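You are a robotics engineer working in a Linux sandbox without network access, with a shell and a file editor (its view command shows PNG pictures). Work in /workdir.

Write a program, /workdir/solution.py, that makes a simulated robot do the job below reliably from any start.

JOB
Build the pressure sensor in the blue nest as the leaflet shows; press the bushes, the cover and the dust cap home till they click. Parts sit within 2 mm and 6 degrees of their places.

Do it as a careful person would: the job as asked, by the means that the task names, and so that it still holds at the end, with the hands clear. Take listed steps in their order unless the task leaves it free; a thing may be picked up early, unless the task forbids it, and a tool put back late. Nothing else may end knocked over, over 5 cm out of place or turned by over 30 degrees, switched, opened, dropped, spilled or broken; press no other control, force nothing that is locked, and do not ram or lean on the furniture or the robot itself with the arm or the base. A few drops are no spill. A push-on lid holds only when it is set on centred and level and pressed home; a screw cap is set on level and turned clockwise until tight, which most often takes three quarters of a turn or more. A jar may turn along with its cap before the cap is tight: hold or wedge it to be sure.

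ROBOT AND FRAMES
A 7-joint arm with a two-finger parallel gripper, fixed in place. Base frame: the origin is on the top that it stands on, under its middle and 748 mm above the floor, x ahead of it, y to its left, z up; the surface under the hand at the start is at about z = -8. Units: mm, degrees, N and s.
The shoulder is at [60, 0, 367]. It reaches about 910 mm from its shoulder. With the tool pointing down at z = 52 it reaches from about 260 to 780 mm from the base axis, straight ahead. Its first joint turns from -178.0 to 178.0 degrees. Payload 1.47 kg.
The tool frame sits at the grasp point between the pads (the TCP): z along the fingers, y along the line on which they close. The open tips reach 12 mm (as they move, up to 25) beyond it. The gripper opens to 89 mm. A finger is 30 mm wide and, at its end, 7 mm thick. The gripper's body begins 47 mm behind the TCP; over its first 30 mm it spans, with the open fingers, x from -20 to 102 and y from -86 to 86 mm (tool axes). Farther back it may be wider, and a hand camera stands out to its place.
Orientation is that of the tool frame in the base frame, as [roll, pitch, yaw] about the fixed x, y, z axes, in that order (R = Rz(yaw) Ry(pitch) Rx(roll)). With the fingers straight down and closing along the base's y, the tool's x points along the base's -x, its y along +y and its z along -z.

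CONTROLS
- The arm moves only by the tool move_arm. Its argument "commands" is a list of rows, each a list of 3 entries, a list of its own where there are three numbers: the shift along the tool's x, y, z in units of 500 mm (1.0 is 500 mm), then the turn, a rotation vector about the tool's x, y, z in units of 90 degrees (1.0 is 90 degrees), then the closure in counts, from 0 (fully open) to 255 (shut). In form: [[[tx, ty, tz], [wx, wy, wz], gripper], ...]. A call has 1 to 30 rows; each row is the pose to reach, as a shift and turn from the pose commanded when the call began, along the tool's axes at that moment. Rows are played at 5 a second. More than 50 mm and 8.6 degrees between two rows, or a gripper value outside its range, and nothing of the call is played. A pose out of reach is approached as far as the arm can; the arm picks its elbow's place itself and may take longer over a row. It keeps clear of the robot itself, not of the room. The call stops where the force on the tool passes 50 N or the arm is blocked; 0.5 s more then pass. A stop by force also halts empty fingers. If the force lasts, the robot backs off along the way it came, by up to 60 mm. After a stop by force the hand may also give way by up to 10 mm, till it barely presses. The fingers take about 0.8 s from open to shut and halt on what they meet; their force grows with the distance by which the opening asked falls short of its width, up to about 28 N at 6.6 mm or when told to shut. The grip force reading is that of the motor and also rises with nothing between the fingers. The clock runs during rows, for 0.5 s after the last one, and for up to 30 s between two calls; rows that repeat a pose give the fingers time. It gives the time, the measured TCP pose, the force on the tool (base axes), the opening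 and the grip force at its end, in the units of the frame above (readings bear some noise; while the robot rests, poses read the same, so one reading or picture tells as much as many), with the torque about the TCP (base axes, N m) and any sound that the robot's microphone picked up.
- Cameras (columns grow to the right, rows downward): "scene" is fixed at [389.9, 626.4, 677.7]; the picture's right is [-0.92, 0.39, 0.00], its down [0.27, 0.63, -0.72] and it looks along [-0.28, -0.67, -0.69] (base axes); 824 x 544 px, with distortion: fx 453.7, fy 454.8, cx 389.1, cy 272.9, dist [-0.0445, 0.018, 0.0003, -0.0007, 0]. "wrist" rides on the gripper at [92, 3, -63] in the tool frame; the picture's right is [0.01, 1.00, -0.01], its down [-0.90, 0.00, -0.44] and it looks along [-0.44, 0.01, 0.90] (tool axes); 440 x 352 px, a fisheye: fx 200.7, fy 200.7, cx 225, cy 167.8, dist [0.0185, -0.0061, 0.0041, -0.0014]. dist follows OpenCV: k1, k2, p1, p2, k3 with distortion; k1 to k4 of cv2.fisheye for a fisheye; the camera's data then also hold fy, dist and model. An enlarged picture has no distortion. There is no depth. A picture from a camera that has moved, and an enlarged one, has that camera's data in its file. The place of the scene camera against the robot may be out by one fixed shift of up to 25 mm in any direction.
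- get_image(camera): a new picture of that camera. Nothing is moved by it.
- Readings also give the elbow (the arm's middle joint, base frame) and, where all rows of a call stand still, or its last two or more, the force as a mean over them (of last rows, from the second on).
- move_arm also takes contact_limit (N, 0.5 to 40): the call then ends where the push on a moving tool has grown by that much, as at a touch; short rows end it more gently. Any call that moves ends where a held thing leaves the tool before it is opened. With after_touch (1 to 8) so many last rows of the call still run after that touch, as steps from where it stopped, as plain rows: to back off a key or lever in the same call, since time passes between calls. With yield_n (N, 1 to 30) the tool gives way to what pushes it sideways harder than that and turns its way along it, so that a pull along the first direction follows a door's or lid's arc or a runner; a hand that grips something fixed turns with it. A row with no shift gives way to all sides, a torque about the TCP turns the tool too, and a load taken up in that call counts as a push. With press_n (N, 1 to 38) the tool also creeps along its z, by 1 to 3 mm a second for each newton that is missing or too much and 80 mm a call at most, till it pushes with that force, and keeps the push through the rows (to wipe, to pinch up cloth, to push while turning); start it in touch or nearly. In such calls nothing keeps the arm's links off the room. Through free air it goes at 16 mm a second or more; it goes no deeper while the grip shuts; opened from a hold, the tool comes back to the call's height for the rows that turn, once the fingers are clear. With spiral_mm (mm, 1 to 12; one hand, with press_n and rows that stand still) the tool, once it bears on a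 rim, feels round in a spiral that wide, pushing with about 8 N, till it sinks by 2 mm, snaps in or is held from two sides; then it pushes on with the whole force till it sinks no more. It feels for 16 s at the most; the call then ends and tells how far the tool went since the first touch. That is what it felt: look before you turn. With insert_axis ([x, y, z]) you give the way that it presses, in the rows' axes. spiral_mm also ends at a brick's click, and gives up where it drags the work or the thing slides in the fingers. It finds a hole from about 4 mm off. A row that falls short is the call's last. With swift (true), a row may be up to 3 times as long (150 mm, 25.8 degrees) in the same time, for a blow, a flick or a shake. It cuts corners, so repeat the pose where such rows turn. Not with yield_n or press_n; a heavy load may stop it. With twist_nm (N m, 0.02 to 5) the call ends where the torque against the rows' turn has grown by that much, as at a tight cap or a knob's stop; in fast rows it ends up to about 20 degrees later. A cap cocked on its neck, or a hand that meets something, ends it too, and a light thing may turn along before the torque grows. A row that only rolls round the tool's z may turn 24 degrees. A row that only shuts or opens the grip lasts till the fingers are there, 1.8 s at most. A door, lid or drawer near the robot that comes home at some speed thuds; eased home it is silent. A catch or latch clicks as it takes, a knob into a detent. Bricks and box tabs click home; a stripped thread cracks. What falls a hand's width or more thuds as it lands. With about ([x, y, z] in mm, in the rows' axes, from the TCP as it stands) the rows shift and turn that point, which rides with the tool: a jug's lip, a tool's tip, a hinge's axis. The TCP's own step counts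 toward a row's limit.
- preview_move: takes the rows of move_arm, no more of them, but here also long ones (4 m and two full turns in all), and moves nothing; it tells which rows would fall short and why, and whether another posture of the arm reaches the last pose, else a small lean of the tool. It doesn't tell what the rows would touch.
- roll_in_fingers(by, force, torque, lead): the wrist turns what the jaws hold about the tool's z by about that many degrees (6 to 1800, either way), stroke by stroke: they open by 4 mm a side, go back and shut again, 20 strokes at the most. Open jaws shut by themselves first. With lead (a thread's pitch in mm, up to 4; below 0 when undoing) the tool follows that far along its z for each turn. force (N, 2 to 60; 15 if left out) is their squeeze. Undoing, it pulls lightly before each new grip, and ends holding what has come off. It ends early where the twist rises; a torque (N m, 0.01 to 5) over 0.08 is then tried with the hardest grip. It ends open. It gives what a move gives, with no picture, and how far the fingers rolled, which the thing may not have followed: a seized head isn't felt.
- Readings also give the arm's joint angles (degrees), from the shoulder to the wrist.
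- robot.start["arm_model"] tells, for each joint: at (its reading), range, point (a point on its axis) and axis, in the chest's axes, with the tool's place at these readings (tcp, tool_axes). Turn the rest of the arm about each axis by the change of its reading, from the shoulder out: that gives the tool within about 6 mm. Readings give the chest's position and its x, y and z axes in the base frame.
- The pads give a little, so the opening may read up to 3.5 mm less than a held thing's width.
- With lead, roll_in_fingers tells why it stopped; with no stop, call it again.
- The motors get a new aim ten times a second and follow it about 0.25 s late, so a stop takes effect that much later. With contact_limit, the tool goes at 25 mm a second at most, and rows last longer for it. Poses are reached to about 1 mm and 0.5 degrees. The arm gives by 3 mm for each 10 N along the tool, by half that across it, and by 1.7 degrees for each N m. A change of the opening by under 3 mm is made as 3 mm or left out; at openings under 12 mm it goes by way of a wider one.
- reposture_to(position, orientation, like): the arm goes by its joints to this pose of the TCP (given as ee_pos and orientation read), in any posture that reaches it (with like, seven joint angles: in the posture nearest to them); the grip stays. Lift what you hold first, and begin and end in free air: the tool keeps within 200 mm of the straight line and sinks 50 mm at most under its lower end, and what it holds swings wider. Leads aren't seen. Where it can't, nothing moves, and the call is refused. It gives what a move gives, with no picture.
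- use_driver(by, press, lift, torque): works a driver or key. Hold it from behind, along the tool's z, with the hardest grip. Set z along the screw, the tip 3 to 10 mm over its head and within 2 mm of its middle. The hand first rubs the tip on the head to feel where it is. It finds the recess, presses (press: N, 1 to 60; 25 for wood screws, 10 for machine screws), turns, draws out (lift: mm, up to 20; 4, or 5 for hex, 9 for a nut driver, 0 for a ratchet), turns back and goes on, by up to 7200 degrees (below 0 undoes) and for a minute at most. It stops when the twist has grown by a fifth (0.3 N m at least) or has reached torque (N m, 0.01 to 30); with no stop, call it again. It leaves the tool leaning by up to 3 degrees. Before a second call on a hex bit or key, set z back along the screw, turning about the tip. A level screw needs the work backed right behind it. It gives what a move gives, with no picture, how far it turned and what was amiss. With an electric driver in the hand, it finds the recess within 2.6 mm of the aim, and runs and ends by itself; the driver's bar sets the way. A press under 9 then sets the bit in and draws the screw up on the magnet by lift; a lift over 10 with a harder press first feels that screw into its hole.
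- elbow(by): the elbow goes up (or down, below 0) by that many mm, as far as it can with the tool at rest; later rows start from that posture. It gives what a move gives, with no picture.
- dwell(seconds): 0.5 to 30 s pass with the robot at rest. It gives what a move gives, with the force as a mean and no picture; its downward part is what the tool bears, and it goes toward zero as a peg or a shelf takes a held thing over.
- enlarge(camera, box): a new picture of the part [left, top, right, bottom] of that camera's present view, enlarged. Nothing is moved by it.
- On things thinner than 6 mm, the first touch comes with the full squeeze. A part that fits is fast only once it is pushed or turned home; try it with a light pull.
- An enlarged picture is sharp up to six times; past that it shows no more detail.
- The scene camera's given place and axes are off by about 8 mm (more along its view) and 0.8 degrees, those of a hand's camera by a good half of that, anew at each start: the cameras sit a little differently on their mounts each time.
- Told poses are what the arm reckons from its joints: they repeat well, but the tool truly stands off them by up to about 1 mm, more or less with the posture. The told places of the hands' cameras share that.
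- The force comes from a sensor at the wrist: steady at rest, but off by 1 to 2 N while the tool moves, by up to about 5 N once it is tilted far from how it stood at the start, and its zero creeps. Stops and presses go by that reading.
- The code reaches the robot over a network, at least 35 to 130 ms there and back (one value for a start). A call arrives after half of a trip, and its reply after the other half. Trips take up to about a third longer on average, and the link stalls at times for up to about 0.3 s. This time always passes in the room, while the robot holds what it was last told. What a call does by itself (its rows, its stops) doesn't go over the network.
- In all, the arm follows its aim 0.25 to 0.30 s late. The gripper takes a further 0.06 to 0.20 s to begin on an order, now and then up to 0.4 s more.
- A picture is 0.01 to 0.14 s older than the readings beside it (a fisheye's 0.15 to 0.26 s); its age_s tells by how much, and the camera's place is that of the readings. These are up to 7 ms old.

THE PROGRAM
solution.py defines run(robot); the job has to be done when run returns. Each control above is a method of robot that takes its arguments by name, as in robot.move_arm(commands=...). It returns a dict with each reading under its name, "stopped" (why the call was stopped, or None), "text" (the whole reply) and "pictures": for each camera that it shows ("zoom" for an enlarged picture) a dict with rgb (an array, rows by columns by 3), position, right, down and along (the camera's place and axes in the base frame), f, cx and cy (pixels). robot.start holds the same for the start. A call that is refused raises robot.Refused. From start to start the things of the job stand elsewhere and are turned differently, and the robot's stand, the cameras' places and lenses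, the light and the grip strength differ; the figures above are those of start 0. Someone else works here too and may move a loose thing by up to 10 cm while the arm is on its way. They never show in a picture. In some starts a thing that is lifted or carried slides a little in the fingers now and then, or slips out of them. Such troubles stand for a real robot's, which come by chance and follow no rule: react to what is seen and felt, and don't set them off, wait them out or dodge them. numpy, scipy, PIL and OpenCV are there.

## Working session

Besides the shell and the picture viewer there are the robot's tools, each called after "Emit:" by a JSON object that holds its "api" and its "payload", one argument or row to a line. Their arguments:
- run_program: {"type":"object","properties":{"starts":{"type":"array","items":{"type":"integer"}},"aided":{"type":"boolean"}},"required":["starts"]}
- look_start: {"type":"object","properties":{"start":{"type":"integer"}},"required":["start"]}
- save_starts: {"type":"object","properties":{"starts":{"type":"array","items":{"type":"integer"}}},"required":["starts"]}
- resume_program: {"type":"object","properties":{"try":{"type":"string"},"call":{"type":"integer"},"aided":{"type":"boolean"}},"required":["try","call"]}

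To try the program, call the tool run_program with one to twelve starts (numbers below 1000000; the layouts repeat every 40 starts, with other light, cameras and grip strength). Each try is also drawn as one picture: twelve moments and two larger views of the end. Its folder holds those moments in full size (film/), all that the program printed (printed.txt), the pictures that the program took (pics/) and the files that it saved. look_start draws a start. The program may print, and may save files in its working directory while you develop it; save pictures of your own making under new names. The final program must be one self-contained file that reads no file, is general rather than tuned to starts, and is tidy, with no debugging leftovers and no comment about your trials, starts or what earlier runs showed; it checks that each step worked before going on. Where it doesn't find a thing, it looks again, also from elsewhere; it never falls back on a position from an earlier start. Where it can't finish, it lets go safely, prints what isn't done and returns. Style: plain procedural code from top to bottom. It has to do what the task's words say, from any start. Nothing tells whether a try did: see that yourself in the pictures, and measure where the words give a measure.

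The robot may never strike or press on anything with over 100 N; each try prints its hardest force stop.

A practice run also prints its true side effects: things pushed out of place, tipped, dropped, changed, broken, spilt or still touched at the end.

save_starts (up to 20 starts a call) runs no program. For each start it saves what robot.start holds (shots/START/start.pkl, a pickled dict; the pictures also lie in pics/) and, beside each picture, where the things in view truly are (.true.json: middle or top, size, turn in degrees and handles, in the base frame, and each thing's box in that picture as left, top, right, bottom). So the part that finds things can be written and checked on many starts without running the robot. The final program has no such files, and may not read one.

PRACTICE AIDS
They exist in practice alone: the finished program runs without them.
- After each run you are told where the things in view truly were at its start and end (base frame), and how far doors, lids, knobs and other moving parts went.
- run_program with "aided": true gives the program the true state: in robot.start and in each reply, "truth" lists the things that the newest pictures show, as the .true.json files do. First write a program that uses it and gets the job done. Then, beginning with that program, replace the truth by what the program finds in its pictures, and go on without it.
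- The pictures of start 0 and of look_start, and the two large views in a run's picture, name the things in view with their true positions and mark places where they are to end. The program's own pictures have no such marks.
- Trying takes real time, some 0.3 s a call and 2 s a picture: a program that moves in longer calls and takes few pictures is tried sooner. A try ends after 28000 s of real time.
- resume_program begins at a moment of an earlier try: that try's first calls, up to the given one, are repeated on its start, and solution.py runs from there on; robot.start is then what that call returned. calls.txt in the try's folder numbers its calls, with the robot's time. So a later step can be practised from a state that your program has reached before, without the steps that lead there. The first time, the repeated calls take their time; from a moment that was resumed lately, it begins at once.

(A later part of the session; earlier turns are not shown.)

```bash
cd /workdir && ls && ls dev src && wc -l src/*.py && cat mk.sh && cat dev/harness.py && cat dev/tumble.py
```

```text
__pycache__
dev
mk.sh
pics
rs.sh
runs
shots
sk.sh
solution.py
src
st.sh
start0
tr.sh
view
dev:
a1.py
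a2.py
a3.py
a4.py
a5.py
a6.py
a7.py
b1.py
b2.py
base.py
c1.py
collect.py
collect2.py
d1.py
d2.py
d3.py
d4.py
d6.py
d7.py
d8.py
d9.py
dims.py
e1.py
ed.py
f1.py
harness.py
last.py
mont.py
mt.py
nest40.pkl
nestfit.pkl
nestfit2.pkl
nestfit3.pkl
off.py
res.py
sh.py
show.py
sum.py
t1.py
truth40.pkl
tumble.py

src:
p1_geometry.py
p2_motion.py
p3_vision.py
p4_survey.py
p5_find.py
p6_hand.py
  309 src/p1_geometry.py
  159 src/p2_motion.py
  215 src/p3_vision.py
  131 src/p4_survey.py
  248 src/p5_find.py
  473 src/p6_hand.py
 1535 total
cd /workdir; cat src/p*.py $1 dev/harness.py > solution.py; python3 -m py_compile solution.py


# ======== development harness
import pickle as _pk, time as _tm, traceback as _tb
_LOG=[]; np.set_printoptions(suppress=True,linewidth=220)
_snap=snap
def snap(point=None,radius=0.0):
    import sys
    p=_snap(point,radius)
    q={k:v for k,v in p.items() if k not in('smooth','hand','tint')}
    q.update(tag=sys._getframe(1).f_code.co_name,point=point,radius=radius,tool=S['tool'],width=S['width'],truth=_W.truth,mount=S['mount'],at=dict(S['at']),table=S['table'],scale=S.get('scale'),held=S['held'],grasp=S.get('grasp'),call=_W.n)
    p['id']=len(_LOG); _LOG.append(q); return p
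class _W:
    truth=None; n=0
    def __init__(s,r): s.r=r; s.start=r.start; s.Refused=r.Refused
    def __getattr__(s,k):
        def f(**kw):
            try: o=getattr(s.r,k)(**kw)
            except s.r.Refused as e: print('   REFUSED',k,str(e)[:200],np.round(kw.get('position',0)),np.round(kw.get('like',0))); raise
            _W.n+=1
            if 'truth' in o: _W.truth=o['truth']
            if k in('move_arm','reposture_to'):
                _TR.append('%d %s %s %s %s F%s w%s g%s j%s %s %s %s'%(_W.n,o['t'],k[:3],o['ee_pos'],o['orientation'],o['ft_force'],o['gripper_width'],o['gripper_force'],[round(j) for j in o['joint angles']],{a:b for a,b in kw.items() if a not in('commands','position','like','orientation')} or '',(o['stopped'] or '')[:110],o.get('heard') or ''))
                if o.get('heard') or (o['stopped'] and 'as much as was asked' not in o['stopped']): print('   !',_W.n,o['ee_pos'],o['stopped'],o.get('heard'))
            return o
        return f
_TR=[]
_print=print
def print(*a):
    t=' '.join(map(str,a)); _TR.append('#### '+t)
    if t.startswith(('Not done','The ','Traceback','LOST')): _print(t)
_run=run
def run(robot):
    t=_tm.time(); c=_tm.process_time()
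    try: _run(_W(robot))
    except Exception: print(_tb.format_exc())
    finally:
        _pk.dump(dict(pics=_LOG,S={k:v for k,v in S.items() if k not in('robot','shapes')}),open('log.pkl','wb'))
        open('trace.txt','w').write('\n'.join(_TR))
        _print('real %.0f cpu %.0f'%(_tm.time()-t,_tm.process_time()-c))
_NM={'open housing':'housing','flanged bush':'bush','contact block':'block','circuit board':'board','gel ring':'ring','cover gasket':'gasket','stem cover':'cover','stem seal':'seal','dust cap':'cap'}
def mark(p,name,pose): _LOG[p['id']]['fit']=(name,pose)
def report(name,pictures,shares):
    M=S['at'][name]; s=''
    for p in pictures: mark(p,name,M)
    ts=[t for t in _W.truth or [] if _NM.get(t['name'])==kind_of(name)]
    if ts:
        t=min(ts,key=lambda t:norm(t['centre']-M[:3,3])); s='err %s tilt %s'%((middle_of(name)-t['centre']).round(1),t.get('tilt'))
    print('  see',[p['id'] for p in pictures],np.round(shares,2),'lean %.1f'%lean(M),s)
_assemble=assemble
def assemble(name):
    _pk.dump({k:v for k,v in S.items() if k not in('robot','shapes')},open('ck_%s.pkl'%name.replace(' ',''),'wb')); print('== STEP',name,'call',_W.n)
    return _assemble(name)
def restore(robot,run,name):
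    S.update(_pk.load(open('/workdir/runs/%s/ck_%s.pkl'%(run,name.replace(' ','')),'rb'))); S.update(robot=robot,shapes=draw_shapes(S['scale']))


_asm=assemble
def assemble(name):
    rng=np.random.default_rng(int(S['scale']*1e5)+len(S['done']))
    chain={'bush 1':[80],'bush 2':[80,180],'block':[[90],[90,180]][rng.integers(2)],'ring':[90],'cap':[[90],[90,180]][rng.integers(2)],'cover':[90],'board':[100]}.get(name,[])
    for angle in chain:
        S.update(tried=[],seated=False)
        for _ in range(4):
            if not locate(name): return False
            if lean(S['at'][name])>angle-20: break
            import itertools as it
            ways=list(it.islice(ways_down(name,[angle]),8)) or list(it.islice(ways_down(name,[round(lean(S['at'][name]),-1)]),10))
            if not ways: break
            hold,place=ways[rng.integers(len(ways))]
            if pick(name,hold): set_down(place)
    if chain: print('The TUMBLED',name,round(lean(S['at'][name])) if name in S['at'] else None,'call',_W.n,S['reply']['t'])
    return _asm(name)
```

```bash
cd /workdir && cat src/p1*.py src/p2*.py
```

```text
"""Builds the PS-60 pressure sensor in the blue nest.

Lengths are in mm and angles in degrees; a pose is a 4 x 4 matrix, in the base
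frame unless said otherwise.  The drawings of the parts are nominal; their
common scale is measured on the nest.
"""
import functools
import itertools

import cv2
import numpy as np
from numpy.linalg import inv, norm
from scipy.optimize import least_squares
from scipy.spatial import ConvexHull
from scipy.spatial.transform import Rotation

SHOULDER = np.array([60.0, 0.0, 0.0])
UP = np.array([0.0, 0.0, 1.0])
WIDE = 88.8
LIFT = 52
# How far the arm gives, upward and away from its shoulder, for each newton that it pushes down.
GIVE_UP, GIVE_OUT = 0.35, 0.19

# The leaflet's steps: each part, what it sits on, its seat there, and three heights over that seat: where the
# part begins to enter, how low the fingers can take it, and how low it has to be before they may let go.
STEPS = {
    "housing": ("nest", (0, 12, 0), 7, -1, 3),
    "bush 1": ("housing", (40, 0, 1), 13, 5.5, 8.5),
    "bush 2": ("housing", (-40, 0, 1), 13, 5.5, 8.5),
    "block": ("housing", (0, -19, 13), 7, 2.7, 4.7),
    "board": ("housing", (0, 6, 20), 5, -1, 2.8),
    "ring": ("board", (0, 0, 1.6), 13, 2.2, 10),
    "gasket": ("housing", (0, 0, 16), 9, 9.6, 11),
    "cover": ("housing", (0, 0, 20), 5, -1, 3),
    "seal": ("cover", (0, 0, 22.6), 23.4, 18, 22.4),
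    "cap": ("cover", (0, 0, 33), 13, -1, 9),
}
ROUND = tuple(range(0, 360, 15))
# The ways to grip each part: the spot, how far the fingertips go past it, the width there, the hand's headings.
GRIPS = {
    "housing": [((0, -5, 22), 5, 42, (90, -90)), ((0, 0, 22), 5, 56, (0, 180)), ((0, -50, 10), 7, 32, (90, -90))]
               + [((43 * s, 0, 8), 6, 25.6, (0, 180)) for s in (1, -1)],
    "bush": [((0, 0, 15), 4.5, 16, ROUND), ((0, 0, 3), 4.5, 11.9, ROUND)],
    "block": [((0, 0, z), 3.5, *across) for z in (14, 3) for across in ((10, (0, 180)), (24, (90, -90)))],
    "board": [((0, 0, 11), 4.5, 12, ROUND)] + [((0, 13 * s, 1), 3.5, 35, (90, -90)) for s in (1, -1)]
             + [((13 * s, 0, 1), 3.5, 36, (0, 180)) for s in (1, -1)],
    "ring": [((0, 0, 5.5), 3, 19, ROUND)],
    "gasket": [((0, 30.2 * s, 3), 3, 3.6, (0, 180)) for s in (1, -1)]
              + [((23.2 * s, 7 * t, 3), 3, 3.6, (90, -90)) for s in (1, -1) for t in (1, -1)],
    "cover": [((0, 0, 13), 7, 50, (90, -90)), ((0, 0, 34), 9, 15, ROUND), ((0, 0, 13), 7, 64, (0, 180))],
    "seal": [((0, 0, 2), 3, 24, ROUND)],
    "cap": [((0, 0, z), 6, 20.4, ROUND) for z in (11, 4)],
}
# The pushes that take each part home: the height over its seat at which the fingertips end, their opening,
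# their headings, and the greatest force.
PUSHES = {
    "housing": [(20, 0, (90, -90), 8)],
    "bush": [(17, 0, ROUND, 45)],
    "block": [(18.4, 0, ROUND, 12)],
    "board": [(14.6, 0, ROUND, 5)],
    "ring": [(8, 14, ROUND, 19)],
    "gasket": [(4, 45.3, (90, -90), 42)],
    "cover": [(46, 0, ROUND, 45)],
    "seal": [(23.4, 0, ROUND, 42), (4, 16.8, ROUND, 42)],
    "cap": [(16, 0, ROUND, 45)],
}
CLICKING = ("bush", "cover", "cap")
RUBBER = ("ring", "seal")
# The least turn about its upright after which a part looks the same; 0 for round ones.
PERIODS = {"housing": 360, "bush": 0, "block": 180, "board": 360, "ring": 0, "gasket": 180, "cover": 180,
           "seal": 0, "cap": 0}
# The leans at which a part may come to rest after a tumble.
LEANS = {"housing": (90, 180), "bush": (81, 180), "block": (90, 180), "board": (134, 180), "ring": (90,),
         "gasket": (), "cover": (90, 127), "seal": (), "cap": (90, 180)}
# The lean from which each part still settles back on its base.
SLACKS = {"housing": 25, "bush": 10, "block": 14, "board": 40, "ring": 45, "gasket": 40, "cover": 25, "seal": 40,
          "cap": 24}
# The hues of the coloured parts; the others are dark grey.
HUES = {"cap": 3, "block": 28, "bush": 41, "ring": 47, "board": 125, "seal": 133, "gasket": 218}
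# Where the kitting tray holds the soft parts.
STANDS = {"ring": (2, -42, 15), "seal": (52, -42, 15), "gasket": (80, 30, 15)}

# What is known of the robot and the bench during a run.
S = {}


# ---------------------------------------------------------------- poses

def frame(shift=(0, 0, 0), turn=(0, 0, 0)):
    pose = np.eye(4)
    pose[:3, :3] = cv2.Rodrigues(np.radians(np.array(turn, float)))[0]
    pose[:3, 3] = shift
    return pose


def spin(angle):
    return frame(turn=(0, 0, angle))


def raised(pose, by):
    return frame(UP * by) @ pose


def backed(tool, by):
    return tool @ frame(-UP * by)


def tool_frame(point, heading, tilt=0.0):
    """Fingers down, camera toward the heading; a tilt swings the fingers that way."""
    return frame(point, (0, 0, heading)) @ frame(turn=(180, 0, 0)) @ frame(turn=(0, tilt, 0))


def moved(pose, points):
    return np.asarray(points, float) @ pose[:3, :3].T + pose[:3, 3]


def turn_of(pose):
    return Rotation.from_matrix(pose[:3, :3]).as_rotvec(degrees=True)


def bearing(vector):
    return np.degrees(np.arctan2(vector[1], vector[0]))


def lean(pose):
    return np.degrees(np.arccos(np.clip(pose[2, 2], -1, 1)))


def wrapped(angle, period=360):
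    return (angle + period / 2) % period - period / 2


def polar(radius, angle, height):
    return SHOULDER + moved(spin(angle), (radius, 0, height))


def radius_of(point):
    return norm((point - SHOULDER)[:2])


# ---------------------------------------------------------------- shapes

def rectangle(x0, x1, y0, y1, z, inset=0.0):
    x0, x1 = min(x0, x1) + inset, max(x0, x1) - inset
    y0, y1 = min(y0, y1) + inset, max(y0, y1) - inset
    return np.array([[x0, y0, z], [x1, y0, z], [x1, y1, z], [x0, y1, z]], float)


def circle(x, y, radius, z):
    a = np.arange(32) * np.pi / 16
    return np.column_stack([x + 1.003 * radius * np.cos(a), y + 1.003 * radius * np.sin(a), z + 0 * a])


def box(x0, x1, y0, y1, z0, z1, chamfer=0.0):
    """A box with its top edges chamfered."""
    levels = {(z0, 0.0), (z1 - chamfer, 0.0), (z1, chamfer)}
    return np.vstack([rectangle(x0, x1, y0, y1, z, inset) for z, inset in sorted(levels)])


def brick(x0, x1, y0, y1, z0, z1, chamfer):
    """A box with all its edges chamfered."""
    corners = box(x0, x1, y0, y1, z0, z1)
    inward = np.sign(corners.mean(0) - corners) * chamfer
    return np.vstack([corners + inward * (1 - axis) for axis in np.eye(3)])


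def lathe(x, y, *profile):
    return np.vstack([circle(x, y, radius, z) for radius, z in profile])


def fence(inner, outer, z0, z1, chamfer):
    """The four walls round a rectangle."""
    return ([brick(s * inner[0], s * outer[0], -outer[1], outer[1], z0, z1, chamfer) for s in (1, -1)]
            + [brick(1 - outer[0], outer[0] - 1, s * inner[1], s * outer[1], z0, z1, chamfer) for s in (1, -1)])


def shape(solids, loops=(), fillers=(), scale=1.0):
    """Convex solids, whose outlines show, loops of further edges, and fillers that only hide."""
    bodies = [body * scale for body in list(solids) + list(fillers)]
    corners = np.vstack(bodies)
    return {"solids": bodies[:len(solids)],
            "fillers": bodies[len(solids):],
            "loops": [loop * scale for loop in loops],
            "planes": [np.unique(ConvexHull(body).equations.round(4), axis=0) for body in bodies],
            "balls": [(body.mean(0), norm(body - body.mean(0), axis=1).max()) for body in bodies],
            "layer": "smooth",
            "corners": corners,
            "middle": (corners.min(0) + corners.max(0)) / 2,
            "size": np.ptp(corners, axis=0).max()}


def joined(things):
    """One shape for several, which are pairs of shape and pose."""
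    bodies = [[moved(pose, body) for form, pose in things for body in form[key]] for key in ("solids", "loops", "fillers")]
    return {**shape(*bodies), "layer": things[0][0]["layer"]}


def draw_shapes(scale):
    sides = (1, -1)
    guides = [(-22, 22, 44.5, 54.4), (-13, 13, -56.4, -46.5)]
    guides += [(s * 25.5, s * 35.4, 29, 43) for s in sides] + [(s * 16.5, s * 26.4, -44, -26) for s in sides]
    bolts = [(67 * s, 51 * t) for s in sides for t in sides]
    row = (-1.5, -0.5, 0.5, 1.5)
    arc = np.radians(np.arange(-90, 91, 18))
    drawings = {
        "nest": ([box(-80, 80, -64, 64, -11, 0, 1.5)] + [box(*g, 0, 7, 1.9) for g in guides]
                 + [lathe(x, y, (7.3, 0), (7.3, 2)) for x, y in bolts],
                 [rectangle(*g, 7, 1.9) for g in guides],
                 [lathe(x, y, (6.5, 0), (6.5, 7.5)) for x, y in bolts]),
        "tray": ([box(-125, 125, -70, 70, 0, 8, 1)] + [box(49, 111, y - 3, y + 3, 8, 15, 1) for y in (8, 52)]
                 + [lathe(x, -42, (3, 8), (3, 18)) for x in (-98, -48)],
                 [], [lathe(x, -42, (r, 8), (r, 15)) for x, r in ((2, 8.7), (52, 11))]),
        "housing": ([brick(-25, 25, -32, 32, 0, 16, 0.3), brick(-16, 16, -58, -30, 0, 16, 0.5)]
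                    + fence((18.7, 25.7), (21, 28), 15.5, 25, 0.5)
                    + [lathe(s * 40, 0, (13, 0), (13, 13)) for s in sides]
                    + [lathe(s * 12, 18, (1.5, 20), (1.5, 24.4), (0.9, 25)) for s in sides],
                    [circle(s * 40, 0, 6.2, 13.2) for s in sides]
                    + [rectangle(-12.35, 12.35, -24.35, -13.65, 20), rectangle(-25, 25, -32, 32, 15.9, 0.1)]
                    + [circle(s * 40, 0, 12, 14) for s in sides],
                    [box(-20, 20, -27, 27, 16, 20), box(-34, 34, -11, 11, 0, 13)]),
        "bush": ([lathe(0, 0, (4.95, 0), (5.95, 1), (5.95, 14)), lathe(0, 0, (8, 13), (8, 17))],
                 [circle(0, 0, 4.15, 17), circle(0, 0, 8, 17), circle(0, 0, 4.15, 0)], []),
        "block": ([brick(-12, 12, -5, 5, 0, 17, 0.8)],
                  [rectangle(6 * i - 0.85, 6 * i + 0.85, -3.55, 3.55, 18.4) for i in row],
                  [box(6 * i - 0.85, 6 * i + 0.85, -3.55, 3.55, 17, 18.4) for i in row]),
        "board": ([brick(-17.5, 17.5, -18, 18, 0, 1.6, 0.3), box(-15, -9, -15, -10, 1.6, 2.8),
                   box(10, 14, -14, -11.6, 1.6, 2.6)],
                  [circle(s * 12, 12, 2, 1.6) for s in sides] + [circle(0, 0, 6, 13.6), circle(0, 0, 5, 14.6)]
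                  + [rectangle(4 * i - 1.25, 4 * i + 1.25, -17.4, -13, 1.6) for i in row],
                  [lathe(0, 0, (6, 1.6), (6, 13.6), (5, 14.6))]),
        "ring": ([lathe(0, 0, (9.5, 0), (9.5, 8))], [circle(0, 0, r, z) for r in (6.33, 9.5) for z in (0, 8)], []),
        "gasket": (fence((21.35, 28.35), (25, 32), 0, 4, 0.5), [], []),
        "cover": ([brick(-25, 25, -32, 32, 0, 18.6, 0.7), lathe(0, 0, (11.95, 18.6), (11.95, 21.8), (11.15, 22.6)),
                   lathe(0, 0, (7.47, 22.6), (7.47, 44.8), (6.3, 46))],
                  [circle(0, 0, 6.3, 46)], []),
        "seal": ([lathe(0, 0, *zip(10 + 2 * np.cos(arc), 2 + 2 * np.sin(arc)))], [], []),
        "cap": ([lathe(0, 0, (10.17, 0), (10.17, 15), (9.17, 16))], [circle(0, 0, 9.17, 16), circle(0, 0, 7.8, 0)], []),
    }
    shapes = {name: shape(*drawing, scale=scale) for name, drawing in drawings.items()}
    for kind in HUES:
        shapes[kind]["layer"] = "tint"
    easel = np.array([[x, y, z] for x in (-210, 210) for y, z in ((-97, 0), (35, 267), (97, 0))], float)
    shapes["leaflet"] = shape([easel, box(-900, 900, 130, 200, 0, 900)])
    shapes["robot"] = shape([box(-138, 137, -130, 217, 66, 98), lathe(60, 0, (63, 98), (63, 420)),
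                             lathe(-100, 170, (35, 98), (35, 900))])
    return shapes


def fingertip(width):
    """How far the fingertips reach beyond the TCP at this opening."""
    return np.sqrt(55 ** 2 - (width / 2 - 8.94) ** 2) - 30.04


def hand_boxes(width):
    """Pads, fingers, their ribs and links, the gripper's body and the camera, in the tool frame."""
    z, y = fingertip(width), width / 2
    finger = [(15, y, y + 2, z - 38, z - 1), (16, y + 2, y + 7, z - 40, z),
              (8, y + 7, y + 14, z - 45, z - 11), (19, y, y + 28, z - 50, z - 33), (19, y, y + 48, -60, z - 48)]
    boxes = [(-x, x, s * y0, s * y1, z0, z1) for x, y0, y1, z0, z1 in finger for s in (1, -1)]
    return boxes + [(-24, 24, -65, 65, -77, -47), (-42, 42, -65, 65, -230, -77), (65, 108, -25, 25, -100, -47)]


def hand_shape(width):
    boxes = [box(*limits) for limits in hand_boxes(width)[:-1]]
    return shape(boxes[:6], fillers=boxes[6:])


@functools.lru_cache(64)
def hand_points(width):
    """Points all over the hand's surface, closest together on the fingers."""
    points = []
    for number, limits in enumerate(hand_boxes(width)):
        step = 2.5 if number < 4 else 5 if number < 6 else 12
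        ticks = [np.linspace(a, b, 2 + int(abs(b - a) / step)) for a, b in zip(limits[::2], limits[1::2])]
        grid = np.stack(np.meshgrid(*ticks, indexing="ij"), -1)
        skin = np.ones(grid.shape[:3], bool)
        skin[1:-1, 1:-1, 1:-1] = False
        points.append(grid[skin])
    return np.vstack(points)


def clearance(points, things, enough=30.0):
    """The least distance of the points from things, which are pairs of shape and pose."""
    least = enough
    for form, pose in things:
        local = moved(inv(pose), points)
        low, high = form["corners"].min(0) - least, form["corners"].max(0) + least
        local = local[((local > low) & (local < high)).all(1)]
        if len(local):
            least = min([least] + [(local @ p[:, :3].T + p[:, 3]).max(1).min() for p in form["planes"]])
    return least


def hidden(points, eye, things):
    """Which of the points the things hide from the eye."""
    gone = np.zeros(len(points), bool)
    for form, pose in things:
        local = moved(inv(pose), points)
        ray = moved(inv(pose), eye) - local
        unit = ray / norm(ray, axis=1)[:, None]
        for planes, (middle, radius) in zip(form["planes"], form["balls"]):
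            near = np.flatnonzero(~gone & (norm(np.cross(middle - local, unit), axis=1) < radius))
            height = local[near] @ planes[:, :3].T + planes[:, 3] + 0.12
            slope = ray[near] @ planes[:, :3].T
            cut = -height / np.where(abs(slope) < 1e-9, 1e-9, slope)
            gone[near] = np.where(slope < -1e-9, cut, 0).max(1, initial=0) < np.where(slope >= -1e-9, cut, 1).min(1, initial=1)
    return gone


# ---------------------------------------------------------------- the arm

def forward(joints):
    """The tool's pose at these joint angles, and a point on and the direction of each axis."""
    arm = S["arm"]
    pose = frame(S["reply"]["chest position"])
    points, axes = [], []
    for axis, point, angle in zip(arm["axis"], arm["point"], np.subtract(joints, arm["at"])):
        points.append(moved(pose, point))
        axes.append(pose[:3, :3] @ axis)
        link = frame(turn=np.multiply(axis, angle))
        link[:3, 3] = point - link[:3, :3] @ point
        pose = pose @ link
    tool = frame(arm["tcp"])
    tool[:3, :3] = np.transpose(arm["tool_axes"])
    return pose @ tool, np.array(points), np.array(axes)


def posture(pose):
    """Joint angles with the elbow up that reach the pose with some room to spare, or None."""
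    flange = moved(pose, (0, 0, -247)) - SHOULDER - UP * 367
    if not 150 < norm(flange) < 724:
        return None
    side = bearing(flange)
    joints = np.array([side, 20, 0, 125, 0, 35, wrapped(side - bearing(pose[:3, 1]) - 90)])
    low, high = np.transpose(S["arm"]["range"]) + [[2], [-2]]
    low[3] = 33
    ease = np.array([1, 1, 0.25, 1, 1, 1, 1])
    for _ in range(30):
        tool, points, axes = forward(joints)
        error = np.r_[pose[:3, 3] - tool[:3, 3], 200 * np.radians(turn_of(pose @ inv(tool)))]
        if norm(error) < 0.3:
            return joints if abs(joints[2]) < 45 else None
        jacobian = np.vstack([np.cross(axes, tool[:3, 3] - points).T, 200 * axes.T]) * ease
        change = np.degrees(ease * (jacobian.T @ np.linalg.solve(jacobian @ jacobian.T + 25 * np.eye(6), error)))
        joints = np.clip(joints + change * min(1, 20 / abs(change).max()), low, high)
    return None


def note(reply):
    S["reply"] = reply
    S["tool"] = frame(reply["ee_pos"], Rotation.from_euler("xyz", reply["orientation"], degrees=True)
                      .as_rotvec(degrees=True))
    S["width"] = reply["gripper_width"]
    S["seated"] = S["seated"] or any(word in str(reply.get("heard")) for word in ("snap", "click"))


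def play(poses, **guards):
    """Plays poses as rows and keeps track of the commanded pose.  True if nothing stopped them."""
    rows = []
    for pose in poses:
        step = inv(S["aim"]) @ pose
        rows.append([(step[:3, 3] / 500).tolist(), (turn_of(step) / 90).tolist(), S["closure"]])
    begin = S["aim"][:3, 3]
    if "press_n" in guards:
        guards["insert_axis"] = (-S["aim"][2, :3]).tolist()
    note(S["robot"].move_arm(commands=rows, **guards))
    stopped = S["reply"]["stopped"]
    S["aim"] = poses[-1].copy()
    if stopped and "row's line" in stopped:
        line = S["aim"][:3, 3] - begin
        S["aim"][:3, 3] = begin + line * ((S["tool"][:3, 3] - begin) @ line) / max(line @ line, 1e-9)
    elif stopped:
        S["aim"] = S["tool"].copy()
    elif "press_n" in guards:
        S["aim"][2, 3] = S["tool"][2, 3] - GIVE_UP * guards["press_n"]
    return not stopped


def glide(goal, step=20.0, **guards):
    """Moves the tool along a straight line, by step mm a row."""
    begin = S["aim"]
    way = inv(begin) @ goal
    count = int(max(norm(way[:3, 3]) / step, norm(turn_of(way)) / 6)) + 1
    poses = [begin @ frame(way[:3, 3] * i / count, turn_of(way) * i / count) for i in range(1, count + 1)]
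    return all(play(poses[i:i + 29] + [poses[i:i + 29][-1]], **guards) for i in range(0, count, 29))


def open_to(width):
    closure = int(np.clip(round((WIDE - width) / 0.3485), 0, 255))
    if closure != S["closure"]:
        S["closure"] = closure
        play([S["aim"]] * 2)


def surroundings(*but):
    """Everything known to stand about, as pairs of shape and pose."""
    return [(S["shapes"][kind_of(name)], pose) for name, pose in S["at"].items() if name not in but]


def kind_of(name):
    return name.split()[0]


def moving_points():
    """The hand and what it holds, in the tool frame."""
    points = hand_points(S["width"])[::3]
    if S["held"]:
        points = np.vstack([points, moved(S["grasp"], S["shapes"][kind_of(S["held"])]["corners"])])
    return points


def room_at(pose, points):
    """The free room round points that ride with the tool."""
    points = moved(pose, points)
    return min(clearance(points, surroundings()), points[:, 2].min() - S["table"] - 12)


def swing_is_free(begin, end, points):
    """Whether the arm gets from one posture to the other with room all the way."""
    count = int(abs(end - begin).max() / 2.5) + 2
    poses = [forward(joints)[0] for joints in np.linspace(begin, end, count)]
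    need = min(14, room_at(poses[0], points) - 1, room_at(poses[-1], points) - 1)
    return all(room_at(pose, points) >= need for pose in poses[1:-1])


def swing(goal, joints):
    try:
        note(S["robot"].reposture_to(
            position=goal[:3, 3].tolist(), like=joints.tolist(),
            orientation=Rotation.from_matrix(goal[:3, :3]).as_euler("xyz", degrees=True).tolist()))
    except S["robot"].Refused:
        return False
    arrived = not S["reply"]["stopped"] and norm(S["tool"][:3, 3] - goal[:3, 3]) < 5
    S["aim"] = (goal if arrived else S["tool"]).copy()
    return arrived


def aloft(pose, height):
    """A pose within reach at that height, as straight over the given one as can be, with its posture."""
    point = pose[:3, 3]
    for margin in range(0, 300, 25):
        above = pose.copy()
        above[:3, 3] = polar(np.clip(radius_of(point), 120 + margin, 850 - margin), bearing(point - SHOULDER),
                             max(point[2], height))
        joints = posture(above)
        if joints is not None:
            return above, joints
    side = bearing(point - SHOULDER)
    above = tool_frame(polar(400, side, max(point[2], height)), side)
    return above, posture(above)


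def travel(goal):
    """Takes the hand through free air to the goal, no higher than it has to.  True if it got there."""
    joints = posture(goal)
    if joints is None:
        return False
    points = moving_points()
    for height in (0, 100, 150, 230, 380):
        stops = [aloft(pose, height) for pose in (S["aim"], goal) if pose[2, 3] < height - 5] + [(goal, joints)]
        postures = [np.array(S["reply"]["joint angles"])] + [stop[1] for stop in stops]
        if all(swing_is_free(a, b, points) for a, b in zip(postures, postures[1:])):
            arrived = all(swing(*stop) for stop in stops)
            if arrived or S["reply"]["stopped"]:
                return arrived
    return False
```

```bash
cd /workdir && cat src/p3*.py src/p4*.py
```

```text
# ---------------------------------------------------------------- pictures

def camera_of(picture):
    """The camera's pose as the robot tells it."""
    axes = np.column_stack([picture["right"], picture["down"], picture["along"]])
    return frame(picture["position"], Rotation.from_matrix(axes).as_rotvec(degrees=True))


def eye_of(picture):
    """The camera's pose with the measured error of its mount taken out."""
    return picture["told"] @ S["mount"]


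def through_lens(lens, points):
    """Pixels of points in the camera's frame."""
    if lens.get("model") != "fisheye":
        return points[..., :2] / np.maximum(points[..., 2:], 1) * lens["f"] + (lens["cx"], lens["cy"])
    off = np.maximum(norm(points[..., :2], axis=-1, keepdims=True), 1e-9)
    angle = np.arctan2(off, points[..., 2:])
    bent = np.minimum(angle, 1.4) ** 2
    angle = angle * (1 + sum(k * bent ** (i + 1) for i, k in enumerate(lens["dist"])))
    return points[..., :2] / off * angle * (lens["f"], lens["fy"]) + (lens["cx"], lens["cy"])


def pixels_of(picture, points):
    return through_lens(picture, moved(inv(eye_of(picture)), points))


def sampled(image, pixels):
    return cv2.remap(image, pixels.astype(np.float32), None, cv2.INTER_LINEAR, borderMode=cv2.BORDER_REPLICATE)


def snap(point=None, radius=0.0):
    """A picture from the hand's camera: its whole view, or enlarged on a ball round a point."""
    if point is None:
        reply = S["robot"].get_image(camera="wrist")
    else:
        seen = moved(inv(S["tool"] @ S["camera"] @ S["mount"]), point)
        size = np.array(S["lens"]["rgb"].shape[1::-1])
        half = int(np.clip(S["lens"]["f"] * np.arctan(radius / norm(seen)), 20, size[1] / 2))
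        u, v = np.clip(through_lens(S["lens"], seen), half, size - half).astype(int).tolist()
        reply = S["robot"].enlarge(camera="wrist", box=[u - half, v - half, u + half, v + half])
    picture = dict(reply["pictures"]["wrist" if point is None else "zoom"])
    tool = frame(picture["position"] - (S["tool"] @ S["camera"])[:3, 3]) @ S["tool"]
    picture.update(told=camera_of(picture), hand=(hand_shape(S["width"]), tool))
    picture["smooth"] = cv2.GaussianBlur((picture["rgb"].astype(np.float32) / 255) ** 1.4, (0, 0), 0.8)
    picture["tint"] = (picture["smooth"] + 0.004) / (picture["smooth"].sum(2, keepdims=True) + 0.012) ** 0.75
    return picture


def stand_over(point, distance, turned=0.0, tilted=0.0):
    """Brings the camera that far from the point, where it sees it past the open fingers."""
    sight = moved(frame(turn=(0, -14, 0)), UP) * distance + (S["camera"] @ S["mount"])[:3, 3]
    points = moving_points()
    options = itertools.product((0, 30, -30, 60, -60, 90, -90, 130, -130), (0, 10, -10, 20, -20, 30, 40, 50))
    for turn, tilt in sorted(options, key=lambda option: abs(option[0]) + 2 * abs(option[1])):
        pose = tool_frame(point, bearing(point - SHOULDER) + turned + turn, tilted + tilt) @ frame(-sight)
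        eye = (pose @ S["camera"])[:3, 3]
        tall = [(S["shapes"][name], S["at"][name]) for name in ("robot", "leaflet") if name in S["at"]]
        if room_at(pose, points) > 16 and not hidden(np.array([point]), eye, tall)[0] and travel(pose):
            play([pose])
            return True
    return False


def top_view(picture, middle, half, step):
    """The picture as laid flat on the level of the middle: its colours, their places, and which are in view."""
    ticks = np.arange(-half, half, step)
    places = np.stack(np.meshgrid(ticks, ticks, 0.0), -1)[:, :, 0] + middle
    pixels = pixels_of(picture, places)
    inside = ((pixels > 0) & (pixels < np.array(picture["rgb"].shape[1::-1]) - 1)).all(-1)
    return sampled(picture["rgb"], pixels).astype(np.float32), places, inside


def outline(picture, form, pose, others=(), step=4.0):
    """Points on the edges of a shape that the picture can show: in its frame, as pixels, and their normals."""
    points, normals = [], []
    for number, corners in enumerate(form["solids"] + form["loops"]):
        pixels = pixels_of(picture, moved(pose, corners))
        order = np.arange(len(corners))
        if number < len(form["solids"]):
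            order = cv2.convexHull(pixels.astype(np.float32), returnPoints=False).ravel()
        after = np.roll(order, -1)
        edges = pixels[after] - pixels[order]
        lengths = norm(edges, axis=1)
        ends = np.r_[0, np.cumsum(lengths)]
        along = np.arange(step / 2, min(ends[-1], 5000), step)
        i = np.searchsorted(ends, along) - 1
        share = ((along - ends[i]) / lengths[i])[:, None]
        points.append(corners[order[i]] * (1 - share) + corners[after[i]] * share)
        normals.append(edges[i, ::-1] * (1, -1) / lengths[i, None])
    points, normals = np.vstack(points), np.vstack(normals)
    places = moved(pose, points)
    pixels = pixels_of(picture, places)
    seen = ((pixels > 4) & (pixels < np.array(picture["rgb"].shape[1::-1]) - 5)).all(1)
    seen &= ~hidden(places, eye_of(picture)[:3, 3], [(form, pose)] + list(others))
    return points[seen], pixels[seen], normals[seen]


def nearest_edges(image, pixels, normals, reach):
    """How far along each normal the likeliest edge lies, and whether there is one."""
    ticks = np.arange(-reach - 1, reach + 1.01, 0.5)
    lines = pixels[:, None] + normals[:, None] * ticks[:, None]
    across = normals[:, None, ::-1] * (1, -1)
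    profile = sum(sampled(image, lines + across * side) for side in (-1.5, 0, 1.5)) / 3
    slope = 0.36 * norm(profile[:, 2:] - profile[:, :-2], axis=2) / (profile.mean((1, 2))[:, None] + 0.005) ** 0.64
    before, here, after, ticks = slope[:, :-2], slope[:, 1:-1], slope[:, 2:], ticks[2:-2]
    merit = ((here >= after) & (here > before)) * np.sqrt(here) * np.exp(-1.4 * (ticks / reach) ** 2)
    best = (np.arange(len(pixels)), merit.argmax(1))
    bend = np.minimum(before[best] - 2 * here[best] + after[best], -1e-9)
    return ticks[best[1]] + 0.25 * (before[best] - after[best]) / bend, (merit[best] > 0) & (here[best] > 0.012)


def adjust(views, spread, reaches):
    """Finds the small unknowns, of that spread, which lay shapes on the edges in pictures.

    A view is a picture, a shape, a function from the unknowns to its pose, and what may hide it.
    """
    spread = np.array(spread, float)
    unknowns = np.zeros(len(spread))
    for reach in reaches:
        slopes, misses = [np.zeros((0, len(spread)))], [np.zeros(0)]
        for picture, form, place, others in views:
            points, pixels, normals = outline(picture, form, place(unknowns), others)
            if len(points) > 5:
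                miss, found = nearest_edges(picture[form["layer"] if reach > 3 else "smooth"], pixels, normals, reach)
                nudged = [pixels_of(picture, moved(place(unknowns + 0.001 * nudge), points)) - pixels
                          for nudge in np.diag(spread)]
                slopes.append(1000 * (np.array(nudged) * normals).sum(2).T[found])
                misses.append(miss[found])
        slopes, misses = np.vstack(slopes), np.concatenate(misses)
        change = np.zeros(len(spread))
        for _ in range(12):
            weighted = slopes.T * 0.5 / (1 + ((slopes @ change - misses) / (0.25 * reach)) ** 2)
            change = np.linalg.solve(weighted @ slopes + np.eye(len(spread)), weighted @ misses - unknowns / spread)
        unknowns = unknowns + change * spread
    return unknowns


def edge_field(image, blur):
    """For each pixel the doubled direction across the edge there, of length up to 1 for a clear one."""
    dx, dy = (cv2.Sobel(image ** 0.36, cv2.CV_32F, i, 1 - i, scale=0.125) for i in (1, 0))
    xx, yy, xy = (cv2.GaussianBlur(product.sum(2), (0, 0), blur) for product in (dx * dx, dy * dy, dx * dy))
    floor = 2 * np.median(xx + yy) + 0.008 ** 2
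    return np.dstack([xx - yy, 2 * xy]) / (xx + yy + floor)[..., None]


def doubled(normals):
    return np.column_stack([normals[:, 0] ** 2 - normals[:, 1] ** 2, 2 * normals[:, 0] * normals[:, 1]])


def borne_out(picture, form, pose, others, layer):
    """For each point on the edges of a shape, whether the picture has such an edge there."""
    _, pixels, normals = outline(picture, form, pose, [picture["hand"]] + list(others))
    if len(pixels) < 12:
        return np.zeros(1000, bool)
    if layer + " field" not in picture:
        picture[layer + " field"] = edge_field(picture[layer], 0.8)
    miss, found = nearest_edges(picture[layer], pixels, normals, 3)
    aligned = (sampled(picture[layer + " field"], pixels[None])[0] * doubled(normals)).sum(1) > 0.5
    return found & aligned & (abs(miss) < 1.5)


def likeness(picture, form, pose, others=()):
    """The share of a shape's edges that the picture bears out."""
    return float(borne_out(picture, form, pose, others, "smooth").mean())


def evidence(picture, form, pose, others=()):
    """How much speaks for a pose: the edges borne out, less a part of all that should show."""
    return sum((borne_out(picture, form, pose, others, layer) - 0.3).sum() for layer in {"smooth", form["layer"]})


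def refine(picture, form, pose, spread, others=(), reaches=(6, 4, 3, 2)):
    """The pose nearby that fits the picture; spread is for its shifts and turns along the base's axes."""
    def place(unknowns):
        return frame(pose[:3, 3] + unknowns[:3], unknowns[3:]) @ frame(-pose[:3, 3]) @ pose
    return place(adjust([(picture, form, place, [picture["hand"]] + list(others))], spread, reaches))


def best_fit(picture, form, pose, spread, others):
    """Refines a pose from several sides, since a fit can catch on the wrong one of two edges that run alongside."""
    fits = [refine(picture, form, pose, spread, others, (10, 8, 6, 4, 3, 2))]
    fits += [refine(picture, form, frame(shift) @ start, spread, others, (4, 3, 2))
             for start in (pose, fits[0]) for shift in circle(0, 0, 1.3, 0)[::4]]
    return max(fits, key=lambda fit: evidence(picture, form, fit, others))


def match(picture, form, guesses, reach, spread, others=(), keep=5):
    """Slides each guessed pose by up to reach mm on its level; gives the likeness and pose of the best fit."""
    eye = eye_of(picture)
    pixel = moved(inv(eye) @ guesses[0], form["middle"])[2] / picture["f"]
    shrink = min(1.0, pixel / min(form["size"] / 64, 1.0))
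    span = int(reach / pixel * shrink) + 1
    small = cv2.resize(picture[form["layer"]], None, fx=shrink, fy=shrink, interpolation=cv2.INTER_AREA)
    field = np.pad(edge_field(small, 0.8), ((span, span + 1), (span, span + 1), (0, 0)))
    windows = np.lib.stride_tricks.sliding_window_view(field, (2 * span + 1, 2 * span + 1), (0, 1))
    ranked = []
    for guess in guesses:
        _, pixels, normals = outline(picture, form, guess, [picture["hand"]] + list(others), 2.5 / shrink)
        if len(pixels) > 12:
            u, v = ((pixels + 0.5) * shrink).astype(int).T
            score = np.tensordot(doubled(normals).astype(np.float32), windows[v, u], 2) / len(pixels) ** 0.5
            shift = (np.array(np.unravel_index(score.argmax(), score.shape))[::-1] - span) / shrink
            middle = moved(guess, form["middle"])
            ray = eye[:3, :3] @ np.r_[pixels_of(picture, middle) + shift - (picture["cx"], picture["cy"]), picture["f"]]
            there = eye[:3, 3] + ray * (middle[2] - eye[2, 3]) / ray[2]
            ranked.append((score.max(), frame(there - middle) @ guess))
    ranked.sort(key=lambda entry: -entry[0])
    fits = [refine(picture, form, pose, spread, others, (2 + 2 / shrink, 2 + 1 / shrink, 3, 2))
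            for _, pose in ranked[:keep]] or guesses[:1]
    pose = max(fits, key=lambda fit: evidence(picture, form, fit, others))
    return likeness(picture, form, pose, others), pose


# ---------------------------------------------------------------- the bench

def blueness(colours):
    return (colours[..., 2] - colours[..., 0]) / (colours[..., 2] + colours[..., 0] + 20.0)


def nest_in(picture, middle, half):
    """Where a nest of nominal size would stand to look as it does in the picture, or None."""
    step = half / 200
    colours, places, inside = top_view(picture, middle, half, step)
    blue = blueness(colours)
    mask = (blue > np.median(blue[inside & (colours.min(2) > 90)]) + 0.17) & inside
    eye = eye_of(picture)[:3, 3]
    best = (0.45, None)
    for contour in cv2.findContours(mask.astype(np.uint8), cv2.RETR_EXTERNAL, cv2.CHAIN_APPROX_NONE)[0]:
        (u, v), sides, angle = cv2.minAreaRect(contour)
        ratios = np.sort(sides) * step / (128, 160)
        if (abs(ratios - 1.03) < 0.22).all():
            centre = eye + (places[int(v), int(u)] - eye) / ratios.mean()
            for yaw in np.array([0, 180]) + angle + 90 * (sides[0] < sides[1]):
                view = picture if half < 200 else snap(centre, 120)
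                pose = refine(view, S["shapes"]["nest"], frame(centre, (0, 0, yaw)), (9, 9, 20, 0.5, 0.5, 4),
                              reaches=(16, 12, 8, 6, 4, 3, 2))
                best = max(best, (likeness(view, S["shapes"]["nest"], pose), pose), key=lambda entry: entry[0])
    return best[1]


def find_nest():
    """Looks down on the bench from one side after another till the nest shows."""
    for radius, side in itertools.product((330, 480), (10, 55, -40, 95, -85)):
        pose = tool_frame(polar(radius, side, 340), side)
        if travel(pose):
            play([pose])
            picture = snap()
            nest = nest_in(picture, polar(radius + 50, side, 8), 450)
            if nest is not None:
                eye = eye_of(picture)[:3, 3]
                nest[:3, 3] = eye + (nest[:3, 3] - eye) * (eye[2] - 8) / (eye[2] - nest[2, 3])
                S["at"]["nest"] = frame(nest[:3, 3], (0, 0, bearing(nest[:3, 0])))
                return True
    return False


def find_leaflet():
    """Finds the leaflet's easel behind the nest by its three dark blue pictures, to keep clear of it."""
    nest = S["at"]["nest"]
    S["at"]["leaflet"] = nest @ frame((0, 330, -12))
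    poses = np.array([nest @ frame((x, y, -12), (0, 0, yaw))
                      for x in range(-240, 241, 8) for y in range(250, 491, 8) for yaw in range(-21, 22, 3)])
    face = frame((0, -97, 0), (63.7, 0, 0))
    plates = np.array([(-147, 231, 0), (49, 52, 0), (150, 52, 0)])[:, None]
    for x, tilt in ((0, 60), (-120, 50), (120, 50)):
        point = moved(nest, (x, 270, 130))
        if stand_over(point, 400, wrapped(bearing(nest[:3, 1]) - bearing(point - SHOULDER)), tilt):
            picture = snap()
            blue = blueness(picture["rgb"].astype(np.float32))
            blue = cv2.GaussianBlur(np.clip(blue - np.median(blue), 0.1, 0.3), (0, 0), 1.5)
            contrast = 0
            for sign, size in ((1, (33, 20, 0)), (-1, (50, 40, 0))):
                probes = moved(face, plates + circle(0, 0, 1, 0)[::2] * size).reshape(-1, 3)
                pixels = pixels_of(picture, probes @ poses[:, :3, :3].swapaxes(1, 2) + poses[:, None, :3, 3])
                contrast += sign * sampled(blue, pixels).reshape(-1, 3, 16).mean(2)
            score = contrast.mean(1) + contrast.min(1)
            if score.max() > 0.09:
                S["at"]["leaflet"] = poses[score.argmax()]
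                return True
    return False


def fit_mount(pictures):
    """Finds the camera's mount, the nest's pose and the parts' scale from views of the nest."""
    nest, form, marks = S["at"]["nest"], S["shapes"]["nest"], rectangle(-60, 60, -60, 60, 0)
    sights = [(picture, nest_in(picture, nest[:3, 3], 160)) for picture in pictures]
    sights = [(picture, seen) for picture, seen in sights if seen is not None]
    if len(sights) < 4:
        return False

    def nest_pose(x):
        return nest @ frame(x[6:9], (0, 0, x[9]))

    def misses(x):
        return np.ravel([moved(p["told"] @ frame(x[:3], x[3:6]), moved(inv(p["told"]) @ seen, marks) * (1 + x[10]))
                         - moved(nest_pose(x), marks * (1 + x[10])) for p, seen in sights])

    def as_told(told, change):
        x = rough + change
        return told @ inv(frame(x[:3], x[3:6])) @ inv(told) @ nest_pose(x) @ np.diag([1 + x[10]] * 3 + [1])

    rough = least_squares(misses, np.zeros(11), loss="soft_l1").x
    views = [(p, form, functools.partial(as_told, p["told"]), [p["hand"]]) for p, _ in sights]
    fine = rough + adjust(views, [3] * 3 + [1] * 3 + [3] * 3 + [1, 0.02], (6, 4, 3, 2, 2))
    S.update(mount=frame(fine[:3], fine[3:6]), scale=1 + fine[10], shapes=draw_shapes(1 + fine[10]))
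    S["at"]["nest"] = nest_pose(fine)
    print("CAL", (fine - rough).round(2), fine.round(3), [round(likeness(p, S["shapes"]["nest"], S["at"]["nest"]), 2) for p, _ in sights])  # DEV
    return all(likeness(p, S["shapes"]["nest"], S["at"]["nest"]) > 0.4 for p, _ in sights)


def calibrate():
    """Looks at the nest from several sides, then ties the heights seen to the fingertips by a touch on it."""
    middle = S["at"]["nest"][:3, 3]
    S.update(mount=np.eye(4), shapes=draw_shapes(1.0))
    views = ((230, 0, 35), (340, 0, 0), (230, -90, 0), (230, 90, 0), (190, 0, 0))
    if not fit_mount([snap(middle, 125) for view in views if stand_over(middle, *view)]):
        return False
    middle = S["at"]["nest"][:3, 3]
    S["table"] = middle[2] - 12 * S["scale"]
    touch = tool_frame(middle + UP * fingertip(0), bearing(middle - SHOULDER))
    open_to(0)
    if not travel(raised(touch, 25)) or not glide(raised(touch, 5)) or glide(raised(touch, -6), 1, contact_limit=2.5):
        return False
    play([S["aim"]] * 6, press_n=4)
    error = S["tool"][2, 3] - touch[2, 3]
    print("TOUCH", round(error, 2))  # DEV
    glide(raised(touch, 40))
    S["mount"] = inv(S["camera"]) @ frame(-UP * error) @ S["camera"] @ S["mount"]
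    S["at"]["nest"] = raised(S["at"]["nest"], error)
    S["table"] += error
    return True


def begin(robot):
    S.clear()
    S.update(robot=robot, arm=robot.start["arm_model"], lens=robot.start["pictures"]["wrist"], mount=np.eye(4),
             shapes=draw_shapes(1.0), at={"robot": np.eye(4)}, table=0.0, held=None, closure=None, done=[], tried=[],
             seated=False)
    note(robot.start)
    S["aim"] = S["tool"].copy()
    S["camera"] = inv(S["tool"]) @ camera_of(S["lens"])
    open_to(WIDE)
```

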